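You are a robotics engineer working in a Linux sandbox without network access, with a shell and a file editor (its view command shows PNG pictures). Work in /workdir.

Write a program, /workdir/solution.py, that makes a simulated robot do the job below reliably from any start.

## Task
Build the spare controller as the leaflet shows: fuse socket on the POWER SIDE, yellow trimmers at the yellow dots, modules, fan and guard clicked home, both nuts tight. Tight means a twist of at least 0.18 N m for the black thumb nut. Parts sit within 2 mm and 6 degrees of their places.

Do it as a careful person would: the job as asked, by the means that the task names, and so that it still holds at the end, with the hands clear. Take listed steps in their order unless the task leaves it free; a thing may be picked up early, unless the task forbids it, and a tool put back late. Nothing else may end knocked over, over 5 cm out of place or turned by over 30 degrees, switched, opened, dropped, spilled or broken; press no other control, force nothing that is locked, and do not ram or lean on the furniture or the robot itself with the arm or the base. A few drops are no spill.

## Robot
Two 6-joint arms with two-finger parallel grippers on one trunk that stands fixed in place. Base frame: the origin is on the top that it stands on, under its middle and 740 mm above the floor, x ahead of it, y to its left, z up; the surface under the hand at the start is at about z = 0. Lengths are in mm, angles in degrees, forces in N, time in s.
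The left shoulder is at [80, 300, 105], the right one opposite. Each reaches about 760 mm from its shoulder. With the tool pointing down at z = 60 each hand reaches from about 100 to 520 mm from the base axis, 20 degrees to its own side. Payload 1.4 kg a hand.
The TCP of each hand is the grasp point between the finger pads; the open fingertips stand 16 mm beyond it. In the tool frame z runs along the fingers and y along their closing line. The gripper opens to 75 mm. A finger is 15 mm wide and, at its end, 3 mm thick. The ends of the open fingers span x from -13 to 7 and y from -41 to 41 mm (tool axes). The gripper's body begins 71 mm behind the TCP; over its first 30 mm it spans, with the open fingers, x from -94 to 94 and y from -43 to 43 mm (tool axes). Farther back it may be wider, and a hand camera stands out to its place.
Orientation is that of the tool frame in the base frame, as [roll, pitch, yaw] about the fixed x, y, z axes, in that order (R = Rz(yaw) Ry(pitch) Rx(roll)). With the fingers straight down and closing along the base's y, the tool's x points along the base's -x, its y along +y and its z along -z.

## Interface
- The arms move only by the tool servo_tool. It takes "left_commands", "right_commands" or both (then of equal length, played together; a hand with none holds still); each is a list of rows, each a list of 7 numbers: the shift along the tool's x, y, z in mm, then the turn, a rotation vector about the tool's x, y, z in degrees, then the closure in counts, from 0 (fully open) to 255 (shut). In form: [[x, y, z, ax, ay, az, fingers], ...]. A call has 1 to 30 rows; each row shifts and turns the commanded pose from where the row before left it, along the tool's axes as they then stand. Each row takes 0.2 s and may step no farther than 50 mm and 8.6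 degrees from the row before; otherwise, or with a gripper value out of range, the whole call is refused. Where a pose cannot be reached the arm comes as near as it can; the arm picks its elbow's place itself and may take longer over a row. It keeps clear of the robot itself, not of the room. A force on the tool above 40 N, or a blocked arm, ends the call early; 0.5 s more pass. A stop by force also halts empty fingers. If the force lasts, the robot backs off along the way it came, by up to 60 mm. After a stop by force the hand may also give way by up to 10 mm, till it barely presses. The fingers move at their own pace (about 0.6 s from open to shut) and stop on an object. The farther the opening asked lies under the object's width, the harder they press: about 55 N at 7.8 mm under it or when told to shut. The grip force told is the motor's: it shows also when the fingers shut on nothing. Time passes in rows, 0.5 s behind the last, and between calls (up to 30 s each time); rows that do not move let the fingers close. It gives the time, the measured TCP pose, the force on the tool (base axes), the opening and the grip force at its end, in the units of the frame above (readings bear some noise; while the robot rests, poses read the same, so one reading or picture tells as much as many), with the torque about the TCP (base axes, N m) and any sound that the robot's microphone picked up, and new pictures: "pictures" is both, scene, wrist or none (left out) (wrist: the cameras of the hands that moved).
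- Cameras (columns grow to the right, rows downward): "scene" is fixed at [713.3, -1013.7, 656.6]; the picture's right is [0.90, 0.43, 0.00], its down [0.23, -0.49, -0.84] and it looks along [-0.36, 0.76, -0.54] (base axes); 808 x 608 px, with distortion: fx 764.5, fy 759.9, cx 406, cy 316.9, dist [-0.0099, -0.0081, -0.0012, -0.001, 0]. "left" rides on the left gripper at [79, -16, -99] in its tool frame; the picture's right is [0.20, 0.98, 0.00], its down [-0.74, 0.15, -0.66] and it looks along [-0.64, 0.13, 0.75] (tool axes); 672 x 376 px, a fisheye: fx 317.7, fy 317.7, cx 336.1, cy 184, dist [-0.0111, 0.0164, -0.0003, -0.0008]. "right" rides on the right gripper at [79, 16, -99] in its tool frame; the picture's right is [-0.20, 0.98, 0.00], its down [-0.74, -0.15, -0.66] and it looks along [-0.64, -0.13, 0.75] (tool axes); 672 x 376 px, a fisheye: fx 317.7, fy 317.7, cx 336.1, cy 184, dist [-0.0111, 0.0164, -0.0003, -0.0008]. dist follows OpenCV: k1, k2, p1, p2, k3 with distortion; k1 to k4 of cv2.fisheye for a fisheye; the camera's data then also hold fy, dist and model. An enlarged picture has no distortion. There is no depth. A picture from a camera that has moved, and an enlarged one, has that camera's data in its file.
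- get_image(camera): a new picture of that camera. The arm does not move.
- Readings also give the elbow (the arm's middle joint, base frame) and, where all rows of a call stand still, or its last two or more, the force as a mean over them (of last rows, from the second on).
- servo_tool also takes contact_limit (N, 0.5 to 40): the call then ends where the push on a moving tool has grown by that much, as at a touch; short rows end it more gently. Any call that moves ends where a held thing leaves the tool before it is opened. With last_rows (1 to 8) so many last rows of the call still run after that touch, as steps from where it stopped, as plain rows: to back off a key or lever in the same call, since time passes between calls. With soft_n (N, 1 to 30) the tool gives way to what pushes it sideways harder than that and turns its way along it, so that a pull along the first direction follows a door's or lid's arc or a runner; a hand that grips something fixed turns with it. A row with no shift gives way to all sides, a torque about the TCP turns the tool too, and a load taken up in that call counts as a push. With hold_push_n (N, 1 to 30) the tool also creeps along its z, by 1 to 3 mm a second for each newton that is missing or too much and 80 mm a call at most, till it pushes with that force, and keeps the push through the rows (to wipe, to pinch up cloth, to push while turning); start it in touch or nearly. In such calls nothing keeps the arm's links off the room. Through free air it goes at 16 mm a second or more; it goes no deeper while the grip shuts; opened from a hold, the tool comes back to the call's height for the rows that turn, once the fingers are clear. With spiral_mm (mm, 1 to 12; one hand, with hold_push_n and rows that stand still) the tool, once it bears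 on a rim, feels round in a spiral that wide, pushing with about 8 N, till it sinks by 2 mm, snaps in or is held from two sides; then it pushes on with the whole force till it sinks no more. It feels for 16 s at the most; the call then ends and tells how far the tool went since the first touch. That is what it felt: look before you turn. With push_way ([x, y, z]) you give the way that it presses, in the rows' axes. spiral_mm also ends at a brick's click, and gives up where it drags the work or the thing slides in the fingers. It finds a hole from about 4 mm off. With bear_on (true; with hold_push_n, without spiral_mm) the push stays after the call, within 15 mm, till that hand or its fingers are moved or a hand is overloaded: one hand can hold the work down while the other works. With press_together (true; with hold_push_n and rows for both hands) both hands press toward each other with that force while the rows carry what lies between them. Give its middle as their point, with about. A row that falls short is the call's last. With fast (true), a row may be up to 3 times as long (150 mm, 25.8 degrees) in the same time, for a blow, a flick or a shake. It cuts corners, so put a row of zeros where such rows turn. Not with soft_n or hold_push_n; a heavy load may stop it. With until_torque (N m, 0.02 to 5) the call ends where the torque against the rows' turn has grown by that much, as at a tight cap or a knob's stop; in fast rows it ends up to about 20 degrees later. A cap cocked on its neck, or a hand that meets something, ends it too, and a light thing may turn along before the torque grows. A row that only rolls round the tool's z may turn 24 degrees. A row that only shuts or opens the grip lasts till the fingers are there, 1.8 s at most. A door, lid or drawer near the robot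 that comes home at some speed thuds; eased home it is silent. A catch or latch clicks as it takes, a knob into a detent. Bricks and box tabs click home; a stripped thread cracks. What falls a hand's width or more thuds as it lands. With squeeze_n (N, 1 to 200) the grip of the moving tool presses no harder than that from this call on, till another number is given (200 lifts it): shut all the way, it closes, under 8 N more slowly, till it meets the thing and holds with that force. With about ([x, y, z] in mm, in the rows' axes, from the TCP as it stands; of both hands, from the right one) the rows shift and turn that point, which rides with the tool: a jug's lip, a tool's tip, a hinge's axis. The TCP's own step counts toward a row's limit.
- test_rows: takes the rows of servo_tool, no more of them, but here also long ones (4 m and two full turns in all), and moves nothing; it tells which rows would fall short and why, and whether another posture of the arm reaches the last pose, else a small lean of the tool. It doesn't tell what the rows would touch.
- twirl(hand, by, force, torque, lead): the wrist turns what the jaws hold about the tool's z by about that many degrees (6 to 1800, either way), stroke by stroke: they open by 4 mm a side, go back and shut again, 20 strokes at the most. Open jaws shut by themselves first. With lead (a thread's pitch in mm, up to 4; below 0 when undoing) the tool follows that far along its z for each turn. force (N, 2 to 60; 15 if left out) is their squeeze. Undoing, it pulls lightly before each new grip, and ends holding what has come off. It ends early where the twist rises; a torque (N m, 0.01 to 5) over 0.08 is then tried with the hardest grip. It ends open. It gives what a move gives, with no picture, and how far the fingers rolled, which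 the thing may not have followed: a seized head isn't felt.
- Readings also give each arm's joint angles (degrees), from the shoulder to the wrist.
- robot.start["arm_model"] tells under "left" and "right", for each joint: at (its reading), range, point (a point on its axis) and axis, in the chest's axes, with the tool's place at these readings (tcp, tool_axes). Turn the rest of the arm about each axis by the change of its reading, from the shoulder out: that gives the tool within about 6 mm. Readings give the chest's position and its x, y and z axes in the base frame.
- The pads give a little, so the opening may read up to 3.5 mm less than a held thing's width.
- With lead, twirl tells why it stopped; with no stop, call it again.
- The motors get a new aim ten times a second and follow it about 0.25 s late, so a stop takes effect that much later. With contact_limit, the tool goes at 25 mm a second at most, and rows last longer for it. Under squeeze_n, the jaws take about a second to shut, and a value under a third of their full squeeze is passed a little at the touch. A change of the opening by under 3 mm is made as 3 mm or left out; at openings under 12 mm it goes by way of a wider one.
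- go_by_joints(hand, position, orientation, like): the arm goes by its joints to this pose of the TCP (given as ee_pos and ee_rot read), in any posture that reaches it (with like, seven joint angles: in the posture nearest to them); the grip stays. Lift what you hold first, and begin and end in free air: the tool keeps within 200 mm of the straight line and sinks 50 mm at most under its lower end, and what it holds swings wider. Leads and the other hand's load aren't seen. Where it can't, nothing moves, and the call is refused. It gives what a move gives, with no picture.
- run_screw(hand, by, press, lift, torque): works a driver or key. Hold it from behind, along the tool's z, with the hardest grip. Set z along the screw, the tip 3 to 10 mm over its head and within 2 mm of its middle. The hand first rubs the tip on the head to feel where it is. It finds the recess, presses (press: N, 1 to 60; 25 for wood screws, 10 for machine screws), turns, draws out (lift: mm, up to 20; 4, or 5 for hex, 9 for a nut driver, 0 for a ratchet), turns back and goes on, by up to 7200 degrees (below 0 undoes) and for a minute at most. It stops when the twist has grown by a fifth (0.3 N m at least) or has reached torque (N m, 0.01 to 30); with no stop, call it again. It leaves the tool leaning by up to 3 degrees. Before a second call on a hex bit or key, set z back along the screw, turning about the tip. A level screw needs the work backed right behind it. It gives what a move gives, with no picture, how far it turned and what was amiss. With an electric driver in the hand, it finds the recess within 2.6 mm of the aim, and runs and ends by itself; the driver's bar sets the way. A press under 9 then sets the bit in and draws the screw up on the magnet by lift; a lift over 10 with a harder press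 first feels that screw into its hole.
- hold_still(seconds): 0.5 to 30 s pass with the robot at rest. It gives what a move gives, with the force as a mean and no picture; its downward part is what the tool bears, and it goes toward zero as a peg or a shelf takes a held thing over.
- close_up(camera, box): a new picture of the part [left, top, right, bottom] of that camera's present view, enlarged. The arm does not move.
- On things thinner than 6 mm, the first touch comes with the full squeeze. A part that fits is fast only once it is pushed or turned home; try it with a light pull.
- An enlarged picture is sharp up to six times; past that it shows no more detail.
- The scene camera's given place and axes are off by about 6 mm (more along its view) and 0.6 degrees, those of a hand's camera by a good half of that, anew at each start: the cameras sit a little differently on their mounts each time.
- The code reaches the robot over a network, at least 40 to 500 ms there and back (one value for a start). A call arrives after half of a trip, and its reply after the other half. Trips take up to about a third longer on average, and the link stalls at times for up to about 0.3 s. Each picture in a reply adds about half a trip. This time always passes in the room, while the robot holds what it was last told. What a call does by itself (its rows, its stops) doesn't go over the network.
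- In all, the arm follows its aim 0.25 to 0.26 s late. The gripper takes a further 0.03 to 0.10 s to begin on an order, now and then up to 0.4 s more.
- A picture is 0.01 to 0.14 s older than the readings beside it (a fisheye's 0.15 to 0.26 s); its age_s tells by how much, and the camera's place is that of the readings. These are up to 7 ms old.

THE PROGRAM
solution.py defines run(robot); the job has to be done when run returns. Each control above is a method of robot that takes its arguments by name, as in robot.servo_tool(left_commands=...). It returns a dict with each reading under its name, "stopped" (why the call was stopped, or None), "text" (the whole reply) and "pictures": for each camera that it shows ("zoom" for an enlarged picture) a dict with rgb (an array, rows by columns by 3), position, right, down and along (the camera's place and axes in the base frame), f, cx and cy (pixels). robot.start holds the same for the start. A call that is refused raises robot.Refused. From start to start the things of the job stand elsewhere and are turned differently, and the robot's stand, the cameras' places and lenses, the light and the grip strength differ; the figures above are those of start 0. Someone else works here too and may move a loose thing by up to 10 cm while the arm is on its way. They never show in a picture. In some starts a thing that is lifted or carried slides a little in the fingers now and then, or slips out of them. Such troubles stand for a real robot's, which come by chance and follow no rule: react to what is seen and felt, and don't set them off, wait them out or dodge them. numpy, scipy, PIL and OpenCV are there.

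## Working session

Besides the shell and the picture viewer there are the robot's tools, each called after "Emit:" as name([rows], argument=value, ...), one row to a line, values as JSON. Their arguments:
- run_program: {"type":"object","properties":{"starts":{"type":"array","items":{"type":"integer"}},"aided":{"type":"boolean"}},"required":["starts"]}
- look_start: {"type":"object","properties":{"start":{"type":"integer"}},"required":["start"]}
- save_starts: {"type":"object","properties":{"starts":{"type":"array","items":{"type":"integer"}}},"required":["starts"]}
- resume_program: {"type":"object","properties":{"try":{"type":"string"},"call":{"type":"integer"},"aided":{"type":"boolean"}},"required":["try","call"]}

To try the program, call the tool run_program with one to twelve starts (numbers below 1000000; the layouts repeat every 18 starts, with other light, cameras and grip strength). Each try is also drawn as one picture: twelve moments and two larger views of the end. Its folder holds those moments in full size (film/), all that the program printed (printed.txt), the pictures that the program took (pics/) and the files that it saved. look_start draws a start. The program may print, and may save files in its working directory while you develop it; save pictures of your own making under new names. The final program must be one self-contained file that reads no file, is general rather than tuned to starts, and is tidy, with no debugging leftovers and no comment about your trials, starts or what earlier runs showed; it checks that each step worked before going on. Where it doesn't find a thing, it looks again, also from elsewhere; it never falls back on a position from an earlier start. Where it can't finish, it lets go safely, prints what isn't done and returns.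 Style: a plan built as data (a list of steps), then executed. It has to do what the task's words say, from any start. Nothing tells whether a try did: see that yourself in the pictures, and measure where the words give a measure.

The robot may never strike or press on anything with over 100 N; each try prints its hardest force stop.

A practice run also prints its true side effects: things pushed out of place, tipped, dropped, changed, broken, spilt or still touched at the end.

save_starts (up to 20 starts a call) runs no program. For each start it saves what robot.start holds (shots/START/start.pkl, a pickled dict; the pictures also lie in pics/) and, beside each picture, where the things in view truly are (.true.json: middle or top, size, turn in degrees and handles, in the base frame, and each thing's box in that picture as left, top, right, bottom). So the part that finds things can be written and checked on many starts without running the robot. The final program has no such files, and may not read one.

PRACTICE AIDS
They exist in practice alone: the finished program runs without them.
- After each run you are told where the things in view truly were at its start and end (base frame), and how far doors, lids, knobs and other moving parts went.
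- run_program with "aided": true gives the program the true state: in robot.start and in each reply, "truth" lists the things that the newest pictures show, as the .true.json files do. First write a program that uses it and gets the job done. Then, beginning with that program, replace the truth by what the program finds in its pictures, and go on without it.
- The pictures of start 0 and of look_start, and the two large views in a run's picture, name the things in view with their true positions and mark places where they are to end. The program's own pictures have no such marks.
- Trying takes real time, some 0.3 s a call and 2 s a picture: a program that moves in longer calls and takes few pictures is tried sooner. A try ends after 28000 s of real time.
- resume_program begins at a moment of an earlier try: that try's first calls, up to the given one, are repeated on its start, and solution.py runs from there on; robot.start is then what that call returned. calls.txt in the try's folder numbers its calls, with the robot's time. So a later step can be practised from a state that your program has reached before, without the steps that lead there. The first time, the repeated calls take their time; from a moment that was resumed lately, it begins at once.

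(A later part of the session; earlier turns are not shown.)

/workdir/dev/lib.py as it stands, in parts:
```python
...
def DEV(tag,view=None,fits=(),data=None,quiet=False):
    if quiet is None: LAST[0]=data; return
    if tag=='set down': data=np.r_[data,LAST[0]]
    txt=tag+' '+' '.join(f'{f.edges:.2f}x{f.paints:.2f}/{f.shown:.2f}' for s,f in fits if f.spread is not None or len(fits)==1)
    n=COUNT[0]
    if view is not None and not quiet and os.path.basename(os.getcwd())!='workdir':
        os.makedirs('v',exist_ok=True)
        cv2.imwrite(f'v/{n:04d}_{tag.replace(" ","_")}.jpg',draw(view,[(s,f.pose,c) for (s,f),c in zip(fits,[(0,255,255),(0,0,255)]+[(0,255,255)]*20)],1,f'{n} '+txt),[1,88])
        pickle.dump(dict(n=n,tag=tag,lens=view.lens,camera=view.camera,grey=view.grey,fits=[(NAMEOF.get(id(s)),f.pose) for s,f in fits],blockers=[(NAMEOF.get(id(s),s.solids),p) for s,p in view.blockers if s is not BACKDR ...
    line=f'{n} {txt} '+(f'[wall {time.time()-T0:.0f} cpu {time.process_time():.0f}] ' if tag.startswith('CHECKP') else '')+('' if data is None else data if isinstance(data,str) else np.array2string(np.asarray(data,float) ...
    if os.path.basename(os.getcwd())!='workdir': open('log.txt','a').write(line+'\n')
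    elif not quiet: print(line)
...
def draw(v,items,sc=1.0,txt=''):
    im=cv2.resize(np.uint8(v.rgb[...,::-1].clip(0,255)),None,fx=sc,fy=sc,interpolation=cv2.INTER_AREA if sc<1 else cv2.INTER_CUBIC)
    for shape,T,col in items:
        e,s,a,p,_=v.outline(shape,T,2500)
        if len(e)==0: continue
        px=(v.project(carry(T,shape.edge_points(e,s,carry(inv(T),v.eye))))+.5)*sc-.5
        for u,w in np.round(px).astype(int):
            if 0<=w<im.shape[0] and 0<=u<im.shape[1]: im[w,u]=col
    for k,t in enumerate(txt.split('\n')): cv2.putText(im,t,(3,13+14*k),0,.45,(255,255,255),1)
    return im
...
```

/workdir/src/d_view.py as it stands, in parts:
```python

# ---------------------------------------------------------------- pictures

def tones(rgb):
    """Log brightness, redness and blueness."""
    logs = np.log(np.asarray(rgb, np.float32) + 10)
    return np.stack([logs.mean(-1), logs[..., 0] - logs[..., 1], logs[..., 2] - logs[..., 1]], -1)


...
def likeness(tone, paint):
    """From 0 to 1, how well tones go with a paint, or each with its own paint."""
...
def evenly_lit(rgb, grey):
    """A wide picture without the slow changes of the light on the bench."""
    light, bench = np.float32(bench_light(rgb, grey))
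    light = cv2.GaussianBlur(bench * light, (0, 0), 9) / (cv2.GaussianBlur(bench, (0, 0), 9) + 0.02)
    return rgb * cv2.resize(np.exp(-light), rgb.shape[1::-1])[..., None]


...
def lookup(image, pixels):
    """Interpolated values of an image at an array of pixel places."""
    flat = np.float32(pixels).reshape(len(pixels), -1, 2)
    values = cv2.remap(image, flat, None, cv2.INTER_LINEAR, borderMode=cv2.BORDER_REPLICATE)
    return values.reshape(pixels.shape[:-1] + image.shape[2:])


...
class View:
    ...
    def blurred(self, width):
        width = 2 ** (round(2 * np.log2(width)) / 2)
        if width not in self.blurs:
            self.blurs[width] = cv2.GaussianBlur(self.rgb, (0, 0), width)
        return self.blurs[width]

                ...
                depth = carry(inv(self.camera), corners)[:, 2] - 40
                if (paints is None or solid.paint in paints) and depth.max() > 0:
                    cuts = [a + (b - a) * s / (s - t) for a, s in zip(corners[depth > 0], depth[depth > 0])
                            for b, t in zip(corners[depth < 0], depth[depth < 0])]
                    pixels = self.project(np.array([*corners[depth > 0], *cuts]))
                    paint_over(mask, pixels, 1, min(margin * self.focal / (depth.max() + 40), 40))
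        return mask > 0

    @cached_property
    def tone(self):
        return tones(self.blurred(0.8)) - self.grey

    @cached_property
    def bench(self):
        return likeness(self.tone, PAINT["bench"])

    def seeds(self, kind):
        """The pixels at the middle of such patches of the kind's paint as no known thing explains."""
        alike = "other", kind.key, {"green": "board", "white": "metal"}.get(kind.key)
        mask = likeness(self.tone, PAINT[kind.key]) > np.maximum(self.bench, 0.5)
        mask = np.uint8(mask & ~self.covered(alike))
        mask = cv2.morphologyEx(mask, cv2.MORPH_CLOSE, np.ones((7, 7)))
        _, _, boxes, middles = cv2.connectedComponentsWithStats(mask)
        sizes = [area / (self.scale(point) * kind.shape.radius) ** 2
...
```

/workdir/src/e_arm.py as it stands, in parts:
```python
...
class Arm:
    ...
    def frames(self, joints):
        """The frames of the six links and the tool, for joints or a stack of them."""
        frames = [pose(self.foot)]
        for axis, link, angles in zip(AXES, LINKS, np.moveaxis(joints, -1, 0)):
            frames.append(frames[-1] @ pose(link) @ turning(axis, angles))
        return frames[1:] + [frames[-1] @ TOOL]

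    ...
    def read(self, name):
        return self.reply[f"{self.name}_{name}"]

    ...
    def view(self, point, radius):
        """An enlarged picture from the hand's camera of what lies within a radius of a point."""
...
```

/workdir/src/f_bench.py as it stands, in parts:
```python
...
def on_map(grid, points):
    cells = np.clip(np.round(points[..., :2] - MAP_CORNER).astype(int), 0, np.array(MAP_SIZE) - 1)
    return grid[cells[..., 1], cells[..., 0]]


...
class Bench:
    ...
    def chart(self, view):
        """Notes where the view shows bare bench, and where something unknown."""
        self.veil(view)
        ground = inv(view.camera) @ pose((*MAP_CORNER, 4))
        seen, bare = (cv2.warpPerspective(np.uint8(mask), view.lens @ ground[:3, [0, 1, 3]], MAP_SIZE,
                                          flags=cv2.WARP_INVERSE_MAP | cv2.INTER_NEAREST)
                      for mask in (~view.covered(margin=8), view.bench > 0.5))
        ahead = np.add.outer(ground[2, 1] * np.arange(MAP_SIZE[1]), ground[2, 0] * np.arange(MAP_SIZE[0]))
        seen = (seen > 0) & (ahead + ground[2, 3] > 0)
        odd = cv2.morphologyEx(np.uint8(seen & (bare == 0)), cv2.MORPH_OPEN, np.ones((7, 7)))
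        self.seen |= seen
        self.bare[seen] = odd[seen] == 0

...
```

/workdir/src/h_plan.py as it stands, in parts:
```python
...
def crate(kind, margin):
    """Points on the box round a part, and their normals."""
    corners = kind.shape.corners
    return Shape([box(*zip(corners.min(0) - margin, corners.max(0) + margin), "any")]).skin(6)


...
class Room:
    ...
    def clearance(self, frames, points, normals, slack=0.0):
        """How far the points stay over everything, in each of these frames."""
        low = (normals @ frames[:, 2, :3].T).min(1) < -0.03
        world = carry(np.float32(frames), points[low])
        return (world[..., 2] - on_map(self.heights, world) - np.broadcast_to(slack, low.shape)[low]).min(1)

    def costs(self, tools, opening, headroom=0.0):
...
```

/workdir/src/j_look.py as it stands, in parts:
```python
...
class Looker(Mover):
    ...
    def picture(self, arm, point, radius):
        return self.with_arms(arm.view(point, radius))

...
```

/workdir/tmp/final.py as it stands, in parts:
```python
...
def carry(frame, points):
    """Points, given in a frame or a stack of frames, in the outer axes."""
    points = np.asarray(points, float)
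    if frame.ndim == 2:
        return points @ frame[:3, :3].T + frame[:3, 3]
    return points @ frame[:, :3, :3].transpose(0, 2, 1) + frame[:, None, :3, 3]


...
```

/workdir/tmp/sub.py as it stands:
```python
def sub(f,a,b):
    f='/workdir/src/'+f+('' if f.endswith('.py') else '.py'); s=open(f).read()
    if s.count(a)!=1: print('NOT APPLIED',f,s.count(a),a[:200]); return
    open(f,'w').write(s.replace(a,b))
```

```bash
cd /workdir; cat src/j_look.py; cat src/b_shape.py | sed -n 60,148p; cat tmp/t9.py
```

```text
# ---------------------------------------------------------------- looking

SPOTTING_ORDER = ("hood", "tray", "board", "rail", "fuse", "terminal block", "driver", "radio", "fan", "guard", "nut")


def lettering(view, base_pose):
    """How much more print the base's floor shows on its -y side than on its +y side."""
    def print_on(side):
        strip = np.stack(np.meshgrid(np.linspace(-36, 36, 144), side * np.linspace(19, 27, 16), [3]), -1)[:, :, 0]
        light = view.tones_at(view.project(carry(base_pose, strip)))[..., 0]
        return np.median(light.reshape(16, 9, 16).std((0, 2)))
    return print_on(-1) - print_on(1)


class Looker(Mover):
    """Keeps the knowledge of the bench up to date."""

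    def __init__(self, robot):
        super().__init__(robot)
        self.calibration = None
        self.scene, self.scene_error = robot.start["pictures"]["scene"], np.eye(4)

    def with_arms(self, view):
        for arm in self.arms:
            view.arms += arm.bodies(arm.joints)
            if arm.held:
                arm.held.pose = arm.tool @ arm.hold
        return view

    def picture(self, arm, point, radius):
        return self.with_arms(arm.view(point, radius))

    def overview(self, turn=PARKED[0]):
        """The scene camera's view, with the arms turned out of its way."""
        for arm in self.arms:
            self.park(arm, np.r_[turn * arm.side, (PARKED if turn > 120 else FOLDED)[1:]])
        view = self.with_arms(scene_view(self.robot))
        view.camera = self.scene_error @ view.camera
        return view

    def spot_all(self, view, close):
        for name in SPOTTING_ORDER:
            self.bench.spot(view, name, close)
        self.bench.chart(view)

    def get_bearings(self):
        """Finds the base, its POWER SIDE, the leaflet and the parts, and makes the cameras agree."""
        self.bench.things, self.scene_error = [], np.eye(4)
        for turn in (PARKED[0], 100, 60):
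            view = self.overview(turn)
            self.bench.spot(view, "hood")
            self.bench.spot(view, "base")
            if self.bench.all("base"):
                break
        else:
            raise Trouble("the base is not to be seen")
        base = self.bench.one("base")
        self.bench.veil(view, base)
        seen = view.refine(BASE, base.pose, (10, 3), 3).pose
        point = view.on_level(view.project(carry(seen, 10 * UP)), 10)[0]
        base.pose, base.seated = pose(point * (1, 1, 0), (0, 0, heading(seen[:3, 0]))), True
        self.bench.spot_leaflet(view)
        self.calibration = Calibration(self.arms, base.pose)
        side = self.calibrate(min(self.arms, key=lambda arm: norm(arm.foot - base.middle)))
        if abs(side) < 0.1:
            raise Trouble("the words POWER SIDE are not to be read")
        base.pose, base.error = base.pose @ spin(z=180 * (side < 0)), 1.5
        turn = aligning(point - view.eye, carry(base.pose, 10 * UP) - view.eye)
        self.scene_error = pose(view.eye) @ turn @ pose(-view.eye)
        view.camera, self.bench.things = self.scene_error @ view.camera, [base]
        self.bench.spot_leaflet(view)
        self.spot_all(view, close=False)
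        self.survey(base.middle, 115)
        for name in ("hood", "board"):
            if self.bench.lacks(name):
                self.search(name)

    def calibrate(self, arm):
        """Looks at the work from several sides; tells on which side the base's floor is lettered."""
        base, sides = self.bench.one("base"), []
        work = max((thing for thing in self.bench.things if thing.seated and thing.kind.floor),
                   key=lambda thing: thing.pose[2, 3])
        for roll, pitch in ((0, 170), (70, 150), (-70, 150), (0, 125), (40, 170), (-40, 135), (0, 150)):
            def liking(joints):
                return (abs(joints[:, 5] - roll) + abs(joints[:, 1:4].sum(1) - pitch)) / 30
            joints = self.vantage(arm, work.pose[:3, 3], 280, liking=liking)
            if joints is None:
                continue
            arm.open_to(30, now=False)
            self.travel(arm, joints)
            if not sides and not arm.find_mount():
                continue
            view = self.picture(arm, work.middle, 135 if sides else 190)
            self.bench.veil(view, work, base)
            guesses = [work.pose @ spin(z=yaw) for yaw in ((0,) if sides else range(-8, 9, 2))]
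            fit = view.locate(work.kind, guesses, 25 if sides else 70, (20, 6), apart=1)
            DEV("calibrate", view, [(work.kind.shape, fit)], offset(fit.pose, work.pose))
            if fit.merit > 0.5:
                sides.append(lettering(view, fit.pose))
                found = self.calibration.add(arm, fit.pose @ inv(work.pose) @ base.pose, fit.spread)
                change = nearest(base.kind, found, base.pose) @ inv(base.pose)
                self.scene_error = change @ self.scene_error
                for thing in self.bench.things:
                    thing.pose = change @ thing.pose
                DEV("trim", None, [], np.r_[arm.trim, sum(sides)])
            if len(sides) == 4:
                break
        arm.calibrated = len(sides) > 1
        if not arm.calibrated:
            raise Trouble(f"the {arm.name} hand's camera does not find the {work.kind.name}")
        return sum(sides)

    def face(self, point, distance, slant=0):
        """Brings a hand's camera over a point; gives that arm, or None if neither gets there."""
        for arm in sorted(self.arms, key=lambda arm: (not arm.calibrated, norm(arm.foot - point))):
            joints = self.vantage(arm, point, distance, slant)
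            if joints is not None:
                if not arm.calibrated:
                    self.calibrate(arm)
                arm.open_to(FULL_OPENING, now=False)
                self.travel(arm, joints)
                return arm
        return None

    def survey(self, point, radius):
        """Looks down on a place with a hand's camera, and finds all loose things there anew."""
        arm, bench = self.face(point, 1.2 * radius + 110), self.bench
        if arm is None:
            return
        view = self.picture(arm, point, radius)
        bench.veil(view, *bench.loose())
        shown = [thing for thing in bench.loose() if view.outline(thing.kind.shape, thing.pose, 100)[-1] > 0.8]
        bench.things = [thing for thing in bench.things if thing not in shown]
        self.spot_all(view, close=True)
        for thing in shown:
            if bench.lacks(thing.kind.name) and not bench.taken(thing):
                bench.veil(view)
                fit = view.locate(thing.kind, [thing.pose], 12, (6, 6, 4, 4, 4, 6))
                if fit.score > GOOD_FIT:
                    bench.put(thing, fit.pose)
                if fit.score > GOOD_FIT or not on_map(bench.bare, thing.middle):
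                    thing.error = 1.5 if fit.score > GOOD_FIT else max(thing.error, 5.0)
                    bench.things.append(thing)
        DEV("survey", view, [(t.kind.shape, Fit(t.pose)) for t in self.bench.loose()], point)

    def search(self, name):
        """Looks for a loose part: from afar, then with the hands' cameras wherever the bench is not bare."""
        bench, base = self.bench, self.bench.one("base")
        self.spot_all(self.overview(), close=False)
        doubt = cv2.blur(np.float32(~bench.bare & (bench.heights(self.arms[0], clutter=0) < 2)), (151, 151))
        grid = carry(base.pose, [(x, y, 0) for x in range(-480, 481, 160) for y in range(-320, 321, 160)])
        grid = [point for point in grid if on_map(doubt, point) > 0]
        for point in sorted(grid, key=lambda point: norm(point - base.middle) / 1000 - min(on_map(doubt, point), 0.2)):
            if bench.loose(name):
                break
            self.survey(point, 135)
        if not bench.loose(name):
            raise Trouble(f"the {name} is nowhere to be found")

    def find(self, name, point):
        """The loose part of a kind that is nearest to a point, as a close look shows it."""
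        bench = self.bench
        for _ in range(5):
            if not bench.loose(name):
                self.search(name)
            thing = min(bench.loose(name), key=lambda each: norm(each.middle - point))
            point, thing.error = thing.middle, max(thing.error, 5.0)
            self.survey(point, thing.kind.shape.radius + 65)
            found = [each for each in bench.loose(name) if norm(each.middle - point) < 40 and each.error < 2]
            if found:
                return min(found, key=lambda each: norm(each.middle - point))
            bench.things = [each for each in bench.things if each is not thing]
            self.survey(point, 150)
        raise Trouble(f"the {name} is not to be made out")

    def sight(self, arm, thing, reach, spread):
        """The pose of a thing as this hand's camera sees it from where it is."""
        kind, shape = thing.kind, thing.kind.shape
        view = self.picture(arm, thing.middle, 1.1 * shape.radius + reach)
        self.bench.veil(view, thing)
        starts = view.locate(kind, [thing.pose], reach, spread), view.refine(shape, thing.pose, spread, reach / 4, 300)
        fit = view.hunt(shape, thing.pose, spread, [start.pose for start in starts])
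        if kind.fallen and fit.edges < 0.74:        # it may lie in another way than was thought
            for other in self.bench.sightings(view, kind, close=True)[:1]:
                DEV("other " + kind.name, view, [(shape, other), (shape, fit)], offset(thing.pose, other.pose))
                fit = other if other.merit > fit.merit + 0.08 else fit
        DEV("sight " + kind.name, view, [(shape, fit)], offset(thing.pose, fit.pose))
        if not fit.likely:
            raise Trouble(f"the {kind.name} is not where it was")
        return nearest(kind, fit.pose, thing.pose)

    def watch(self, thing, host):
        """The pose of a thing in the frame of its host, as the scene camera sees the two."""
        view = self.with_arms(scene_detail(self.robot, self.scene, host.middle, host.kind.shape.radius + 15))
        view.camera = self.scene_error @ view.camera
        self.bench.veil(view, host)
        first = view.refine(host.kind.shape, host.pose, (3, 0.7), 3)
        under = view.hunt(host.kind.shape, host.pose, (3, 0.7), [first.pose])
        self.bench.veil(view, thing, host)
        guess = under.pose @ inv(host.pose) @ thing.pose
        starts = [guess @ pose((x, y, 0)) for x, y in itertools.product((-6, -3, 0, 3, 6), repeat=2)]
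        over = view.hunt(thing.kind.shape, guess, (3, 3, 2, 0.7, 0.7, 1), starts)
        DEV("watch " + thing.kind.name, view, [(thing.kind.shape, over), (host.kind.shape, under)], np.r_[offset(host.pose, under.pose), offset(inv(host.pose) @ thing.pose, inv(under.pose) @ over.pose)])
        if min(under.score, over.score) < 0.7 * GOOD_FIT:
            raise Trouble(f"the {thing.kind.name} is not to be made out over the {host.kind.name}")
        return inv(under.pose) @ over.pose
    return [box(x, (y[0], y[0] + thick), z, paint), box(x, (y[1] - thick, y[1]), z, paint),
            box((x[0], x[0] + thick), y, z, paint), box((x[1] - thick, x[1]), y, z, paint)]


def shifted(frame, solid):
    return Solid(carry(frame, solid.foot), carry(frame, solid.top), solid.paint)


class Shape:
    """Painted convex solids, with their faces as planes and their edges as segments."""

    def __init__(self, solids):
        self.solids = solids
        normals, points, paints, first, edges, sides, rounding = [], [], [], [], [], [], []
        for solid in solids:
            count, start = len(solid.foot), len(normals)
            first.append(start)
            for i in range(count):
                j = (i + 1) % count
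                normals.append(np.cross(solid.top[j] - solid.foot[i], solid.top[i] - solid.foot[j]))
                points.append((solid.top[i] + solid.top[j] + solid.foot[i] + solid.foot[j]) / 4)
                edges += [(solid.foot[i], solid.foot[j]), (solid.top[i], solid.top[j]),
                          (solid.foot[j], solid.top[j])]
                sides += [(start + i, start + count), (start + i, start + count + 1),
                          (start + i, start + j)]
            for ring, sign in ((solid.foot, -1), (solid.top, 1)):
                normals.append(sign * np.cross(ring, np.roll(ring, -1, 0)).sum(0))
                points.append(ring.mean(0))
            paints += [PAINT[solid.paint]] * (count + 2)
            rounding += [solid.rounding] * 3 * count
        self.normals = np.array(normals) / norm(normals, axis=1)[:, None]
        self.levels = (self.normals * points).sum(1)
        self.paints, self.first = np.array(paints), np.array(first + [len(normals)])
        self.edges, self.sides, self.rounding = np.array(edges), np.array(sides), np.array(rounding)
        corners = [np.r_[solid.foot, solid.top] for solid in solids]
        self.bounds = np.array([(points.min(0), points.max(0)) for points in corners])
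        self.corners = np.concatenate(corners)
        self.middle = (self.corners.min(0) + self.corners.max(0)) / 2
        self.radius = norm(self.corners - self.middle, axis=1).max()

    def cast(self, eye, rays):
        """For unit rays from the eye: how far each goes, and the face that it meets (or -1)."""
        depth, face = np.full(len(rays), np.inf), np.full(len(rays), -1)
        middles = self.bounds.mean(1) - eye
        reach = (middles ** 2).sum(1) - (np.ptp(self.bounds, axis=1) ** 2).sum(1) / 4
        near = (middles @ rays.T) ** 2 >= reach[:, None]
        gaps = self.levels - self.normals @ eye
        for start, end, aimed in zip(self.first, self.first[1:], near):
            aimed = np.flatnonzero(aimed)
            slope = rays[aimed] @ self.normals[start:end].T + 1e-12
            cut = gaps[start:end] / slope
            entries = np.where(slope < 0, cut, -np.inf)
            entry = entries.max(1)
            hit = (entry < np.where(slope > 0, cut, np.inf).min(1)) & (entry > CAMERA_HOUSING)
            hit &= entry < depth[aimed]
            depth[aimed[hit]], face[aimed[hit]] = entry[hit], start + entries[hit].argmax(1)
        return depth, face

    def skin(self, pitch):
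        """Points no farther apart than the pitch all over the faces, and the normal at each."""
        points, faces = [], []
        for solid, first in zip(self.solids, self.first):
            count = len(solid.foot)
            for i in range(count):
                j = (i + 1) % count
                patches = [(i, solid.foot[i], solid.foot[j], solid.top[i], solid.top[j])]
                if i < count // 2 - 1:
                    patches += [(count + k, ring[i], ring[j], ring[-1 - i], ring[-1 - j])
                                for k, ring in enumerate((solid.foot, solid.top))]
                for face, a, b, c, d in patches:
                    u, v = (np.linspace(0, 1, int(np.ceil(norm(sides, axis=1).max() / pitch)) + 1)[:, None]
                            for sides in ([b - a, d - c], [c - a, d - b]))
                    near, far = a + u * (b - a), c + u * (d - c)
                    points += list((near + v[:, None] * (far - near)).reshape(-1, 3))
                    faces += [first + face] * len(u) * len(v)
        return np.array(points), self.normals[faces]

    def edge_points(self, edge, share, eye):
        """Points along edges, where their rounding shows them to the eye."""
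        start, end = self.edges[edge, 0], self.edges[edge, 1]
        points = start + (end - start) * share[:, None]
        normals = self.normals[self.sides[edge]]
        outward = normals.sum(1)
        across = np.cross(end - start, points - eye)
        across *= np.sign((across * outward).sum(1))[:, None]
        facing = (normals * (eye - points)[:, None]).sum(2) > 0
        shown = np.where(facing.all(1)[:, None], outward, across)
        shown /= norm(shown, axis=1)[:, None] + 1e-9
        return points + self.rounding[edge, None] * (shown - outward)
import sys; sys.path.insert(0,'/workdir/dev')
import lib
from sv import *
L=[]
lib.DEV=lambda tag,v=None,fits=(),data=None,quiet=False: L.append((tag,fits[0][1]))
for s in eval(sys.argv[1]):
    t0=time.time(); b,v=offline_bench(s); L.clear()
    for a in b.arms: v.arms+=a.bodies(a.joints)
    b.spot(v,'hood'); b.spot(v,'base')
    if b.lacks('base'): print(s,'no base'); continue
    base=b.one('base'); b.veil(v,base); seen=v.refine(BASE,base.pose,(10,3),3).pose
    point=v.on_level(v.project(carry(seen,10*UP)),10)[0]
    base.pose,base.seated=pose(point*(1,1,0),(0,0,heading(seen[:3,0]))),True; b.things=[base]
    b.spot_leaflet(v)
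    for n in SPOTTING_ORDER: b.spot(v,n)
    b.chart(v); P=parts(s); out=[]
    off=np.median([min((np.array(t['centre'])-x.middle for x in b.all(t['kind'])),key=norm) for t in P if b.all(t['kind'])],0)*(1,1,0)
    for x in b.loose():
        if not any(t['kind']==x.kind.name and norm((np.array(t['centre'])-x.middle-off)[:2])<22 for t in P): out.append('EXTRA '+x.kind.name); b.things.remove(x)
    for t in P:
        k=KINDS[t['kind']]; c=np.array(t['centre'])-off; m=[x for x in b.all(t['kind']) if norm((c-x.middle)[:2])<22]
        if not m: out.append('MISS '+t['kind']+('(hidden)' if v.hidden(v.project(c[None]),np.array([norm(v.eye-c)-40]))[0] else ''))
        if k.name in('board','hood') and m: continue
        if m:
            x=m[0]; c=x.middle; b.things.remove(x); err=abs(np.degrees(np.arccos(x.pose[2,2]))-t['tilt'])
            if err>20: out.append(f'ATT {k.name}')
        opts=[spin(z=t['yaw']+a)@r for r in (k.lying if t['tilt']>45 else k.rests[:1]) for a in ((0,180) if k.name=='driver' else (0,))]
        att=min(opts,key=lambda o:k.apart(o,x.pose)) if m else opts[0]
        if m and k.apart(att,x.pose)>25: out.append(f'YAW {k.name} {k.apart(att,x.pose):.0f}')
        b.things.append(Thing(k,k.resting(att,c,max(t['foot_top_z'][0],0))))
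        if not m: b.bare[tuple(slice(int(q-45),int(q+45)) for q in (c[:2]-MAP_CORNER)[::-1])]=True
    print(s%18,f'{time.time()-t0:.0f}s',out,'low:',[(n[5:9],round(float(f.score),2)) for n,f in L if f.score<.55],'lacks',[n for n in('tray','rail','leaflet') if b.lacks(n)],flush=True)
    pickle.dump(([(x.kind.name,x.pose) for x in b.things],np.packbits(b.seen),np.packbits(b.bare)),open(f'tmp/bench{s}.pkl','wb'))
```

```bash
cd /workdir/tmp; grep -n "\.rgb\|\.tone\b\|blurred\|\.bench\b" ../src/d_view.py ../src/e_arm.py ../src/k_handle.py ../src/l_fit.py ../src/f_bench.py | grep -v "self.bench\." ; cat ../src/a_head.py
```

```text
../src/d_view.py:162:        self.rgb = np.float32(picture["rgb"])
../src/d_view.py:165:        self.size = np.array(self.rgb.shape[1::-1])
../src/d_view.py:173:    def blurred(self, width):
../src/d_view.py:176:            self.blurs[width] = cv2.GaussianBlur(self.rgb, (0, 0), width)
../src/d_view.py:180:        return tones(lookup(self.blurred(blur), pixels)) - self.grey
../src/d_view.py:248:        image = self.blurred(0.7 * stride)
../src/d_view.py:367:        mask = np.zeros(self.rgb.shape[:2], np.uint8)
../src/d_view.py:381:        return tones(self.blurred(0.8)) - self.grey
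../src/d_view.py:385:        return likeness(self.tone, PAINT["bench"])
../src/d_view.py:390:        mask = likeness(self.tone, PAINT[kind.key]) > np.maximum(self.bench, 0.5)
../src/f_bench.py:121:                      for mask in (~view.covered(margin=8), view.bench > 0.5))
"""Builds the spare controller as its leaflet shows.

Every part is found by fitting a model of it to the pictures. A planner chains grasps and
stopovers until a part can be set on its seat from above. Lengths are in mm, angles in degrees.
"""
import itertools
import re
from contextlib import suppress
from dataclasses import dataclass, replace
from functools import cache, cached_property

import cv2
import numpy as np
from scipy.optimize import least_squares
from scipy.spatial.transform import Rotation

# ---------------------------------------------------------------- poses

UP = np.array([0.0, 0.0, 1.0])
inv = np.linalg.inv
norm = np.linalg.norm


def pose(shift=(0, 0, 0), turn=(0, 0, 0)):
    """A 4 x 4 pose from a shift and a rotation vector."""
    matrix = np.eye(4)
    matrix[:3, :3] = cv2.Rodrigues(np.radians(np.asarray(turn, float)))[0]
    matrix[:3, 3] = shift
    return matrix


def spin(x=0, y=0, z=0):
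    return pose(turn=(x, y, z))


def moved(frame, shift):
    """The same pose, shifted along the outer axes."""
    return pose(shift) @ frame


def placed(frame, point):
    """The same attitude at another point."""
    return moved(frame, np.asarray(point) - frame[:3, 3])


def turn_of(frame):
    return np.degrees(Rotation.from_matrix(frame[:3, :3]).as_rotvec())


def heading(vector):
    return np.degrees(np.arctan2(vector[1], vector[0]))


def upright(frame):
    """The level pose with the same place and heading."""
    return pose(frame[:3, 3], (0, 0, heading(frame[:3, 0])))


def angle_between(a, b):
    return np.degrees(np.arctan2(norm(np.cross(a, b)), np.dot(a, b)))


def carry(frame, points):
    """Points, given in a frame or a stack of frames, in the outer axes."""
    points = np.asarray(points, float)
    if frame.ndim == 2:
        return points @ frame[:3, :3].T + frame[:3, 3]
    return points @ frame[:, :3, :3].transpose(0, 2, 1) + frame[:, None, :3, 3]


def offset(frame, target):
    """Shift and turn, in the outer axes, that take a frame to a target."""
    return np.r_[target[:3, 3] - frame[:3, 3], turn_of(target @ inv(frame))]


def nudged(frame, step):
    """The inverse of offset."""
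    return placed(spin(*step[3:]) @ frame, frame[:3, 3] + step[:3])


def aligning(a, b):
    """The least turn that lays direction a along direction b."""
    axis = np.cross(a, b)
    return spin(*axis / (norm(axis) + 1e-12) * angle_between(a, b))
```

```bash
cd /workdir/tmp; cp -r ../src src_044; python - <<'E'
from sub import sub
sub('d_view','''# ---------------------------------------------------------------- pictures

''','''# ---------------------------------------------------------------- pictures

SHADES = np.float32(64)     # to each of a camera's levels, in the pictures that views keep


''')
sub('d_view','''    """Interpolated values of an image at an array of pixel places."""''','''    """Interpolated colours of a view's picture at an array of pixel places."""''')
sub('d_view','''    return values.reshape(pixels.shape[:-1] + image.shape[2:])''','''    return values.reshape(*pixels.shape[:-1], 3) / SHADES''')
sub('d_view','''        self.rgb = np.float32(picture["rgb"])''','''        self.rgb = np.uint16(picture["rgb"] * SHADES)''')
sub('d_view','''    @cached_property
    def tone(self):
        return tones(self.blurred(0.8)) - self.grey

    @cached_property
    def bench(self):
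        return likeness(self.tone, PAINT["bench"])
''','''    def painted(self, paint):
        """How well each pixel goes with a paint."""
        return np.concatenate([likeness(tones(band / SHADES) - self.grey, PAINT[paint])
                               for band in np.array_split(self.blurred(0.8), 20)])

    @cached_property
    def bench(self):
        return self.painted("bench")
''')
sub('d_view','''likeness(self.tone, PAINT[kind.key]) > np''','''self.painted(kind.key) > np''')
sub('d_view','''    return rgb * cv2.resize(np.exp(-light), rgb.shape[1::-1])[..., None]''','''    return rgb * cv2.resize(np.exp(-light).clip(0, 4), rgb.shape[1::-1])[..., None]''')
sub('h_plan','''        world = carry(np.float32(frames), points[low])
        return (world[..., 2] - on_map(self.heights, world) - np.broadcast_to(slack, low.shape)[low]).min(1)
''','''        points, slack = points[low], np.broadcast_to(slack, low.shape)[low]
        worlds = (carry(frames[first:first + 16], points) for first in range(0, len(frames), 16))
        return np.concatenate([(world[..., 2] - on_map(self.heights, world) - slack).min(1) for world in worlds])
''')
sub('f_bench','''        ahead = np.add.outer(ground[2, 1] * np.arange(MAP_SIZE[1]), ground[2, 0] * np.arange(MAP_SIZE[0]))
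        seen = (seen > 0) & (ahead + ground[2, 3] > 0)
''','''        ahead = np.greater.outer(ground[2, 1] * np.arange(MAP_SIZE[1]) + ground[2, 3],
                                 -ground[2, 0] * np.arange(MAP_SIZE[0]))
        seen = (seen > 0) & ahead
''')
s=open('../dev/lib.py').read()
s=s.replace("np.uint8(view.rgb.clip(0,255))","np.uint8((view.rgb>>6).clip(0,255))").replace("np.uint8(v.rgb[...,::-1].clip(0,255))","np.uint8((v.rgb[...,::-1]>>6).clip(0,255))")
s=s.replace("cpu {time.process_time():.0f}] '","cpu {time.process_time():.0f} mem {__import__(\"resource\").getrusage(0).ru_maxrss>>10}] '")
open('../dev/lib.py','w').write(s)
E
python mem.py
```

```text
start                now 0 peak 0 rss 93 max 92  t 0
view                 now 26 peak 107 rss 120 max 206  t 0
hood                 now 90 peak 95 rss 200 max 206  t 4
base                 now 90 peak 117 rss 212 max 230  t 7
leaflet              now 108 peak 111 rss 230 max 230  t 9
all                  now 143 peak 169 rss 266 max 285  t 32
[0.7071067811865476, 2.8284271247461903, 2.0, 1.4142135623730951, 1.0, 0.5]
chart                now 143 peak 157 rss 269 max 285  t 32
del                  now 8 peak 143 rss 116 max 285  t 32
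restore              now 11 peak 20 rss 126 max 285  t 32
route driver         now 42 peak 117 rss 180 max 285  t 40
pick                 now 44 peak 46 rss 180 max 285  t 46
drag                 now 45 peak 65 rss 180 max 285  t 46
route fuse           now 49 peak 113 rss 226 max 285  t 50
pick                 now 49 peak 51 rss 226 max 285  t 53
drag                 now 50 peak 98 rss 226 max 285  t 55
route hood           now 64 peak 102 rss 226 max 285  t 57
pick                 now 53 peak 65 rss 226 max 285  t 58
drag                 now 53 peak 232 rss 226 max 394  t 61
route fan            now 66 peak 100 rss 226 max 394  t 63
pick                 now 58 peak 71 rss 226 max 394  t 67
drag                 now 58 peak 99 rss 230 max 394  t 68
route nut            now 71 peak 105 rss 230 max 394  t 70
pick                 now 59 peak 71 rss 230 max 394  t 70
drag                 now 59 peak 82 rss 230 max 394  t 71
vantage              now 60 peak 95 rss 230 max 394  t 71
```

```bash
cd /workdir/tmp; python - <<'E'
from sub import sub
sub('h_plan','''        body = carry(thing.pose, crate(self.kind, -3)[0])
''','''        body = carry(thing.pose, self.random.permutation(crate(self.kind, -3)[0])[:200])
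''')
E
cd ..; timeout 500 python tmp/t9.py "range(100,106)"; cat solution.py; cat tmp/s.sh
```

```text
10 15s ['MISS fuse(hidden)', 'ATT nut', 'YAW nut 90'] low: [('driv', 0.51)] lacks ['rail']
11 15s ['YAW radio 90'] low: [] lacks ['rail']
102 no base
13 16s [] low: [('tray', 0.51), ('driv', 0.54)] lacks []
14 12s ['MISS driver', 'ATT nut', 'YAW nut 92'] low: [] lacks ['rail']
15 15s [] low: [('boar', 0.53)] lacks ['rail']
import sys; sys.path.insert(0,'/workdir/dev')
import lib
def run(robot):
    lib.run(lib.Counted(robot))
    lib.DEV('END',data=f'maxrss {__import__("resource").getrusage(0).ru_maxrss//1024} MB wall {lib.time.time()-lib.T0:.0f} cpu {lib.time.process_time():.0f}')
#!/bin/bash
# summary of runs: s.sh 034
for d in /workdir/runs/$1*; do echo "== $(basename $d) layout $(( ${d##*start} % 18 ))"; grep -E 'TROUBLE|END|EXC|Error|drag' $d/log.txt | cut -c1-${2:-220}; grep -E 'CHECKPOINT .*(done|bearings)' $d/log.txt | awk '{printf "%s:%s%s ", $1,$3,($4=="done"||$3=="bearings")?"":$4}'; echo; done
```

```bash
cd /workdir; cat src/k_handle.py src/l_fit.py
```

```text
# ---------------------------------------------------------------- handling

TOUCH_DEPTH = 13        # so far past a surface the soft arm is sent to press on it with a few newtons


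class Handler(Looker):
    """Picks parts up and sets them down."""

    def lift(self, arm, height):
        self.go(arm, arm.rise(arm.joints, height)[1:], stride=10)

    def reach_for(self, arm, thing, approach, opening):
        """Hovers over a thing; gives the joints that approach it as it is seen from there, or None."""
        if not arm.calibrated:
            self.calibrate(arm)
        arm.open_to(opening, now=False)
        self.travel(arm, arm.above(thing.pose @ approach, HOVER))
        seen = self.sight(arm, thing, 20, (10, 10, 6, 2, 2, 4))
        if thing.kind.shape.radius < 20:    # so small a thing's size tells its distance poorly; its level helps
            ray = seen[:3, 3] - (arm.tool @ arm.mount)[:3, 3]
            seen = moved(seen, 0.22 * ray / ray[2] * (thing.middle - carry(seen, thing.kind.shape.middle))[2])
        joints = arm.solve(seen @ approach)
        if arm.leeway(joints) < 0 or norm((seen - thing.pose)[:2, 3]) > 14 or thing.kind.apart(seen, thing.pose) > 15:
            self.bench.put(thing, seen)
            return None
        return joints

    def close_on(self, arm, joints, opening, height):
        """Comes down from a height to these joints with the fingers so far open, and shuts them."""
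        arm.open_to(opening, now=False)
        path = arm.rise(joints, height)
        self.go(arm, path[:1:-1], stride=12)
        arm.settle(path[2], 0.8)
        self.go(arm, path[1::-1], stride=5)
        DEV("at grip", data=np.r_[offset(arm.tool, arm.tool_at(joints)), tilt_of(arm.tool), arm.tool[2, 0]])
        arm.settle(joints, 1.0, 1)
        arm.open_to(0)

    def pick(self, thing, pick):
        """Takes a thing up; False if it turns out to lie too far from where it was thought to."""
        arm, width = pick.room.arm, pick.grip.width
        joints = self.reach_for(arm, thing, pick.approach, width + 2 * pick.gap + 6)
        if joints is None:
            return False
        self.close_on(arm, joints, width + 2 * pick.gap, HOVER)
        DEV("shut", data=np.r_[arm.opening, width, offset(arm.tool, arm.tool_at(joints))])
        higher = arm.solve(moved(arm.tool, 2.5 * (arm.tool @ inv(pick.grip.pose))[:3, 2]))
        if arm.opening > width + 2 and arm.leeway(higher) > 0:      # the fingers caught on a wider ledge below
            opening = arm.opening + 6
            arm.open_to(opening)
            self.close_on(arm, higher, opening, 16)
            DEV("shut again", data=np.r_[arm.opening, width, offset(arm.tool, arm.tool_at(joints))])
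        if not -4.5 < arm.opening - width < 2:
            raise Trouble(f"the fingers missed the {thing.kind.name}")
        miss = offset(np.eye(4), inv(arm.tool) @ arm.tool_at(joints)) * (1, 0, 1, 0, 1, 0)
        arm.held, arm.hold = thing, pose(miss[:3], miss[3:]) @ inv(pick.grip.pose)
        self.lift(arm, HOVER)
        self.sense_hold(arm)
        return True

    def touch(self, arm, tool):
        """Sets the shut fingers lightly on what lies under them at this pose."""
        arm.open_to(0)
        path = arm.rise(arm.solve(tool), HOVER)
        self.go(arm, path[:1:-1], stride=10)
        self.go(arm, [path[1], path[0], arm.solve(moved(tool, -TOUCH_DEPTH * UP))], stride=3)

    def drag(self, thing, drag):
        """Draws a thing along the bench under a fingertip."""
        arm = drag.arm
        joints = self.reach_for(arm, thing, drag.approach, 40)
        if joints is not None:
            tool = arm.tool_at(joints)
            self.touch(arm, tool)
            DEV("touched", data=np.r_[offset(tool, arm.tool), arm.read("ft_force"), arm.joints])
            shifts = np.linspace(0, drag.shift, 9)[1:] - TOUCH_DEPTH * UP
            self.go(arm, [arm.solve(moved(tool, shift)) for shift in shifts], stride=6)
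            DEV("dragged", data=np.r_[offset(tool, arm.tool), drag.shift, arm.read("ft_force")])
            thing.pose = moved(thing.pose, drag.shift)
            self.lift(arm, HOVER)

    def sense_hold(self, arm):
        """Measures how the part sits between the fingers."""
        thing, shape, tool = arm.held, arm.held.kind.shape, arm.tool
        if arm.opening < 2:
            raise Trouble(f"the {thing.kind.name} has slipped out")
        middle = carry(arm.hold, shape.middle)
        view = self.picture(arm, carry(tool, middle), shape.radius + 8)
        view.blockers = view.arms
        across = np.cross((0, 1, 0), middle - arm.mount[:3, 3])

        def slipped(slide, pivot):
            return tool @ pose(middle + slide * across / norm(across), (0, pivot, 0)) @ pose(-middle) @ arm.hold

        def hunt(slip, slides, pivots, turn=0):
            starts = [slipped(slide, turn + pivot) for slide, pivot in itertools.product(slides, pivots)]
            return view.hunt(shape, slipped(0, turn), (2 * slip, 0.7, 2 * slip, 1.5, 3.5 * slip, 2.5), starts, tool)

        fit = hunt(1, (-1.5, 1.5, -3, 3), (0,))
        if fit.edges < 0.7:
            fit = hunt(2.5, range(-9, 10, 3), range(-24, 25, 8))
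        if fit.edges < 0.7 and thing.kind.lying:
            other = max((hunt(2.5, (-6, 0, 6), (-12, 12), turn) for turn in range(45, 360, 45)),
                        key=lambda each: each.merit)
            fit = other if other.merit > max(fit.merit + 0.08, 0.6) else fit
        DEV("hold " + thing.kind.name, view, [(shape, fit)], np.r_[offset(arm.hold @ pose(shape.middle), inv(arm.tool) @ fit.pose @ pose(shape.middle)), arm.opening])
        if not fit.likely:
            raise Trouble(f"the {thing.kind.name} has slipped")
        arm.hold = inv(tool) @ fit.pose

    def touch_down(self, arm, tool):
        """Lowers the hand to a pose, and on till it or its load rests on something."""
        for depth in (8, 16, 24):
            target = moved(tool, -depth * UP)
            free = arm.follow([arm.solve(target)], stride=3, contact_limit=6)
            DEV("touch", data=np.r_[depth, offset(tool, arm.tool), arm.read("ft_force")])
            if not free or arm.tool[2, 3] - target[2, 3] > 5:
                break

    def let_go(self, arm):
        thing, width = arm.held, arm.opening
        arm.relax()
        thing.pose, arm.held = arm.tool @ arm.hold, None
        arm.open_to(max(width + 2 * GAP + 1, 13))
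        self.lift(arm, HOVER)

    def set_down(self, arm, frame):
        thing = arm.held
        DEV("set down", data=frame[:3, 3])
        self.travel(arm, arm.above(frame @ inv(arm.hold), 22))
        with suppress(Trouble):
            self.sense_hold(arm)
        tool = frame @ inv(arm.hold)
        self.touch_down(arm, tool if arm.leeway(arm.solve(tool)) > 0 else moved(arm.tool, -22 * UP))
        self.let_go(arm)
        self.bench.put(thing, thing.pose)
        thing.error = 4.0


# ---------------------------------------------------------------- fitting

STUD_SHOULDER = 51.6        # from this height down, the studs fill the holes of board and hood
NUT_TORQUE, THREAD_PITCH, WINDING_STEP, NUT_OPENING = 0.42, 0.85, 7.5, 38
NUT_GRIP = pose(5 * UP) @ spin(x=180) @ pose(-FINGER_TIP)


@dataclass
class Step:
    """One part to be fitted."""
    title: str
    part: str
    host: str               # what it goes on
    seat: tuple             # its place in the host's frame
    fasten: str             # how it goes home: it rests, clicks or screws
    mouth: float            # how far above its place it first meets what guides it
    headroom: float         # how far above its place it clears everything
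    tilt: float = 6         # how far the hand may lean
    pecks: int = 1          # how often it is tried round its aim before the hand feels for the mouth
    watched: bool = False   # whether it hides its host from the hand's camera


def module(title, part, socket):
    return Step(title, part, "board", (*socket, BOARD_TOP), "click", SOCKET_TOP - BOARD_TOP, 30)


PLAN = [
    Step("board", "board", "base", (0, 0, POST_TOP), "rest", STUD_SHOULDER - POST_TOP, 70, tilt=25),
    *[module(f"driver {number}", "driver", socket) for number, socket in enumerate(DRIVER_SOCKETS, 1)],
    module("radio", "radio", RADIO_SOCKET),
    module("terminal block", "terminal block", TERMINAL_SOCKET),
    module("fuse", "fuse", FUSE_SOCKET),
    Step("hood", "hood", "base", (0, 0, RIM), "rest", STUD_SHOULDER - RIM - HOOD_TOP + 3, 62, tilt=25, watched=True),
    Step("fan", "fan", "hood", (0, 0, HOOD_TOP), "click", 9.7, 22, tilt=10),
    Step("guard", "guard", "hood", (0, 0, HOOD_TOP + 14.5), "click", 6, 22, tilt=10),
    *[Step(f"nut {number}", "nut", "hood", (x, 0, HOOD_TOP), "screw", STUD_TOP - RIM - HOOD_TOP, 30, tilt=1, pecks=7)
      for number, x in enumerate(both(STUD_X), 1)],
]


class Misfit(Trouble):
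    """A part lies on its seat in a way that only taking it off again can mend."""


class Fitter(Handler):
    """Puts a held part on its seat, and fastens it."""

    def seat(self, step):
        return self.bench.one(step.host).pose @ pose(step.seat)

    def goal(self, step):
        return Goal([self.seat(step) @ turn for turn in KINDS[step.part].turns], step.headroom, step.tilt)

    def over(self, arm, seat, height):
        """The joints that hold the part at a height over its seat."""
        return arm.solve(seat @ pose(height * UP) @ inv(arm.hold))

    def height(self, arm, seat):
        return (inv(seat) @ arm.tool @ arm.hold)[2, 3]

    def lower(self, arm, seat, start, end):
        heights = np.linspace(start, end, 1 + int(np.ceil(abs(start - end) / 4)))
        self.go(arm, [self.over(arm, seat, height) for height in heights], stride=6)

    def look_again(self, arm, step, seat):
        """Measures the hold, and gives the seat as it is seen from where the hand is."""
        host = self.bench.one(step.host)
        self.sense_hold(arm)
        if tilt_of(seat @ inv(arm.hold)) > step.tilt + 12:
            raise Trouble(f"the {step.part} has turned in the fingers")
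        if step.watched:
            seen = upright(arm.tool @ arm.hold @ inv(self.watch(arm.held, host)))
        else:
            seen = self.sight(arm, host, 6, (2, 0.7))
        seat = nearest(KINDS[step.part], seen @ pose(step.seat), seat)
        DEV("line up", data=offset(np.eye(4), inv(seat) @ arm.tool @ arm.hold))
        return seat

    def entered(self, arm, step, seat):
        return self.robot.clicked or self.height(arm, seat) < step.mouth - min(3, step.mouth / 2)

    def enter(self, arm, step, seat):
        """Takes the part into its mouth, and gives its seat."""
        self.travel(arm, self.over(arm, seat, step.headroom))
        for height in (step.mouth + 22, step.mouth + 4):
            if height < step.headroom - 8:
                seat = self.look_again(arm, step, seat)
                self.lower(arm, seat, self.height(arm, seat), height)
        catch = step.mouth
        for radius in (0.9, 1.5, 1.0, 2.0):
            seat = self.look_again(arm, step, seat)
            catch = max(catch, self.height(arm, seat) - 8)
            for peck in range(step.pecks):
                aim = seat @ pose(carry(spin(z=137.5 * peck), (radius * min(peck, 1), 0, 0)))
                self.lower(arm, aim, catch + 4, catch + 2.5)
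                arm.settle(self.over(arm, aim, catch + 2.5), 0.7)
                DEV("before", data=offset(np.eye(4), inv(seat) @ arm.tool @ arm.hold))
                self.lower(arm, aim, catch, step.mouth - 6.5)
                DEV("enter", data=np.r_[offset(np.eye(4), inv(seat) @ arm.tool @ arm.hold), arm.read("ft_force")])
                if self.entered(arm, step, seat) and not step.watched:
                    return seat
                catch = max(self.height(arm, seat) + 1, step.mouth)
            arm.bear_down(8, spiral_mm=4)
            DEV("spiral", data=np.r_[offset(np.eye(4), inv(seat) @ arm.tool @ arm.hold), arm.read("ft_force")])
            if self.entered(arm, step, seat):
                return seat
            self.lower(arm, seat, catch + 7, catch + 4)
        raise Trouble(f"the {step.part} does not go in")

    def offer(self, arm, step, seat):
        """Takes the held part down onto its seat, as far as it goes."""
        self.robot.clicked = False
        seat = self.enter(arm, step, seat)
        if step.fasten == "click":
            for force in (18, 24):
                if not self.robot.clicked:
                    arm.bear_down(force)
                    DEV("pushed", data=np.r_[offset(np.eye(4), inv(seat) @ arm.tool @ arm.hold), force, arm.read("ft_force")])
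        else:
            height = self.height(arm, seat)
            self.lower(arm, seat, height, min(height, 5))
            self.touch_down(arm, seat @ inv(arm.hold))

    def misfit(self, arm, step, thing):
        """How far a part is seen to be from its place, less what an error along the line of sight explains."""
        seen = thing.pose = self.sight(arm, thing, 6, (2, 2, 3, 2, 2, 3))
        seat = nearest(thing.kind, self.sight(arm, self.bench.one(step.host), 6, (2, 0.7)) @ pose(step.seat), seen)
        miss, ray = offset(np.eye(4), inv(seat) @ seen), carry(inv(seat) @ arm.tool, arm.mount[:3, 3])
        ray /= norm(ray)
        return miss - np.r_[ray, 0, 0, 0] * (miss[:2] @ ray[:2]) / (ray[:2] @ ray[:2] + 0.3)

    def check(self, arm, step, thing, rise):
        """Makes sure, if need be from several sides, that a part is over its place and no higher than this."""
        for look in range(3):
            if look or step.watched:
                arm = self.face(thing.middle, 150 + thing.kind.shape.radius, slant=50 if step.watched else 30) or arm
            with suppress(Trouble):
                miss = self.misfit(arm, step, thing)
                DEV("CHECK " + step.title, data=miss)
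                if norm(miss[:2]) < 3 and -3.5 < miss[2] < rise and norm(miss[3:5]) < 6:
                    return
        raise Misfit(f"the {step.part} does not sit in its place")

    def rest(self, arm, step, thing):
        self.check(arm, step, thing, 2.5)

    def click(self, arm, step, thing):
        """Presses on the part with the shut fingers, unless it has been heard to click already."""
        if self.robot.clicked:
            return
        self.check(arm, step, thing, step.mouth + 1)
        top = carry(thing.pose, thing.kind.shape.corners[:, 2].max() * UP)
        tools = fingertip_on(top, any_attitudes(self.random, 2000, 15))
        costs = Room(arm, self.bench.heights(arm, thing)).costs(tools, 0) + 0.02 * tilt_of(tools)
        costs += norm(np.nan_to_num(arm.solve(tools)) - arm.joints, axis=1) / 200
        joints = self.reach_for(arm, thing, inv(thing.pose) @ tools[costs.argmin()], 40)
        if joints is None:
            raise Trouble(f"the {step.part} cannot be pressed")
        self.touch(arm, arm.tool_at(joints))
        for force in (18, 24, 30):
            if not self.robot.clicked:
                arm.bear_down(force)
                DEV("poked", data=np.r_[offset(arm.tool_at(joints), arm.tool), force, arm.read("ft_force")])
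        if not self.robot.clicked:
            arm.send([np.r_[-3 * UP @ arm.tool[:3, :3], 0, 0, 0]] * 8)
            DEV("rammed", data=np.r_[offset(arm.tool_at(joints), arm.tool), force, arm.read("ft_force")])
        arm.relax()
        self.lift(arm, HOVER)
        if not self.robot.clicked:
            raise Misfit(f"the {step.part} does not click home")

    def longest_stroke(self, arm, nut):
        """Grips in a nut's frame that turn it clockwise, from a pair of its flats on, as far as the arm can."""
        grips = turning(2, -np.arange(0, 600, WINDING_STEP)) @ NUT_GRIP
        tools = upright(nut.pose) @ grips
        joints = arm.solve(tools)
        able = np.isfinite(Room(arm, self.bench.heights(arm, nut)).costs(tools, NUT_OPENING)) & (arm.leeway(joints) > 7)
        return max((grips[first:first + np.argmin(np.r_[able[first:first + 31], False])]
                    for first in range(0, 48, round(45 / WINDING_STEP))), key=len)

    def stroke(self, arm, nut):
        """Takes a new grip on a nut and turns it; tells whether it has come tight."""
        grips = self.longest_stroke(arm, nut)
        arm.open_to(NUT_OPENING)
        self.travel(arm, arm.above(upright(nut.pose) @ grips[0], 18))
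        nut.pose = upright(self.sight(arm, nut, 6, (3, 3, 2, 1, 1, 8)))
        tools = nut.pose @ grips
        self.go(arm, arm.rise(arm.solve(tools[0]), 16)[::-1], stride=6)
        arm.settle(arm.solve(tools[0]), 1.0, 1)
        arm.open_to(0)
        if abs(arm.opening - 24.5) > 3:
            raise Trouble("the fingers missed the nut")
        path = [joints for joints in arm.solve(moved(tools[1:], -3 * UP)) if arm.leeway(joints) > 0]
        arm.follow(path, until_torque=0.6 * NUT_TORQUE)
        DEV("stroke", data=np.r_[len(path), arm.read("moment")[2] * 100, arm.read("ft_force"), arm.joints[5], arm.opening, nut.pose[:3, 3]])
        for joints in path:
            if joints[5] > arm.joints[5] + 3 and arm.read("moment")[2] < NUT_TORQUE:
                self.go(arm, [joints])
                DEV("notch", data=np.r_[arm.read("moment")[2] * 100, arm.read("ft_force"), arm.joints[5], arm.opening])
        turned = arm.rolled(tools[0])
        nut.pose = nut.pose @ pose(-THREAD_PITCH * turned / 360 * UP, (0, 0, -turned))
        return arm.read("moment")[2] >= NUT_TORQUE

    def screw(self, arm, step, nut):
        """Winds a nut down until it is tight on its seat."""
        if not nut.seated:
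            self.check(arm, step, nut, step.mouth - 2)
            nut.seated = True
        arm = max(self.arms, key=lambda each: len(self.longest_stroke(each, nut)) + 12 * (each is arm))
        if not arm.calibrated:
            self.calibrate(arm)
        if not any(self.stroke(arm, nut) for _ in range(30)):
            raise Trouble("the nut does not come tight")
        arm.relax()
        arm.open_to(NUT_OPENING)
        self.lift(arm, 25)
        try:
            self.check(arm, step, nut, 3.5)
        except Misfit as misfit:
            raise Trouble("the nut binds above its seat") from misfit
```

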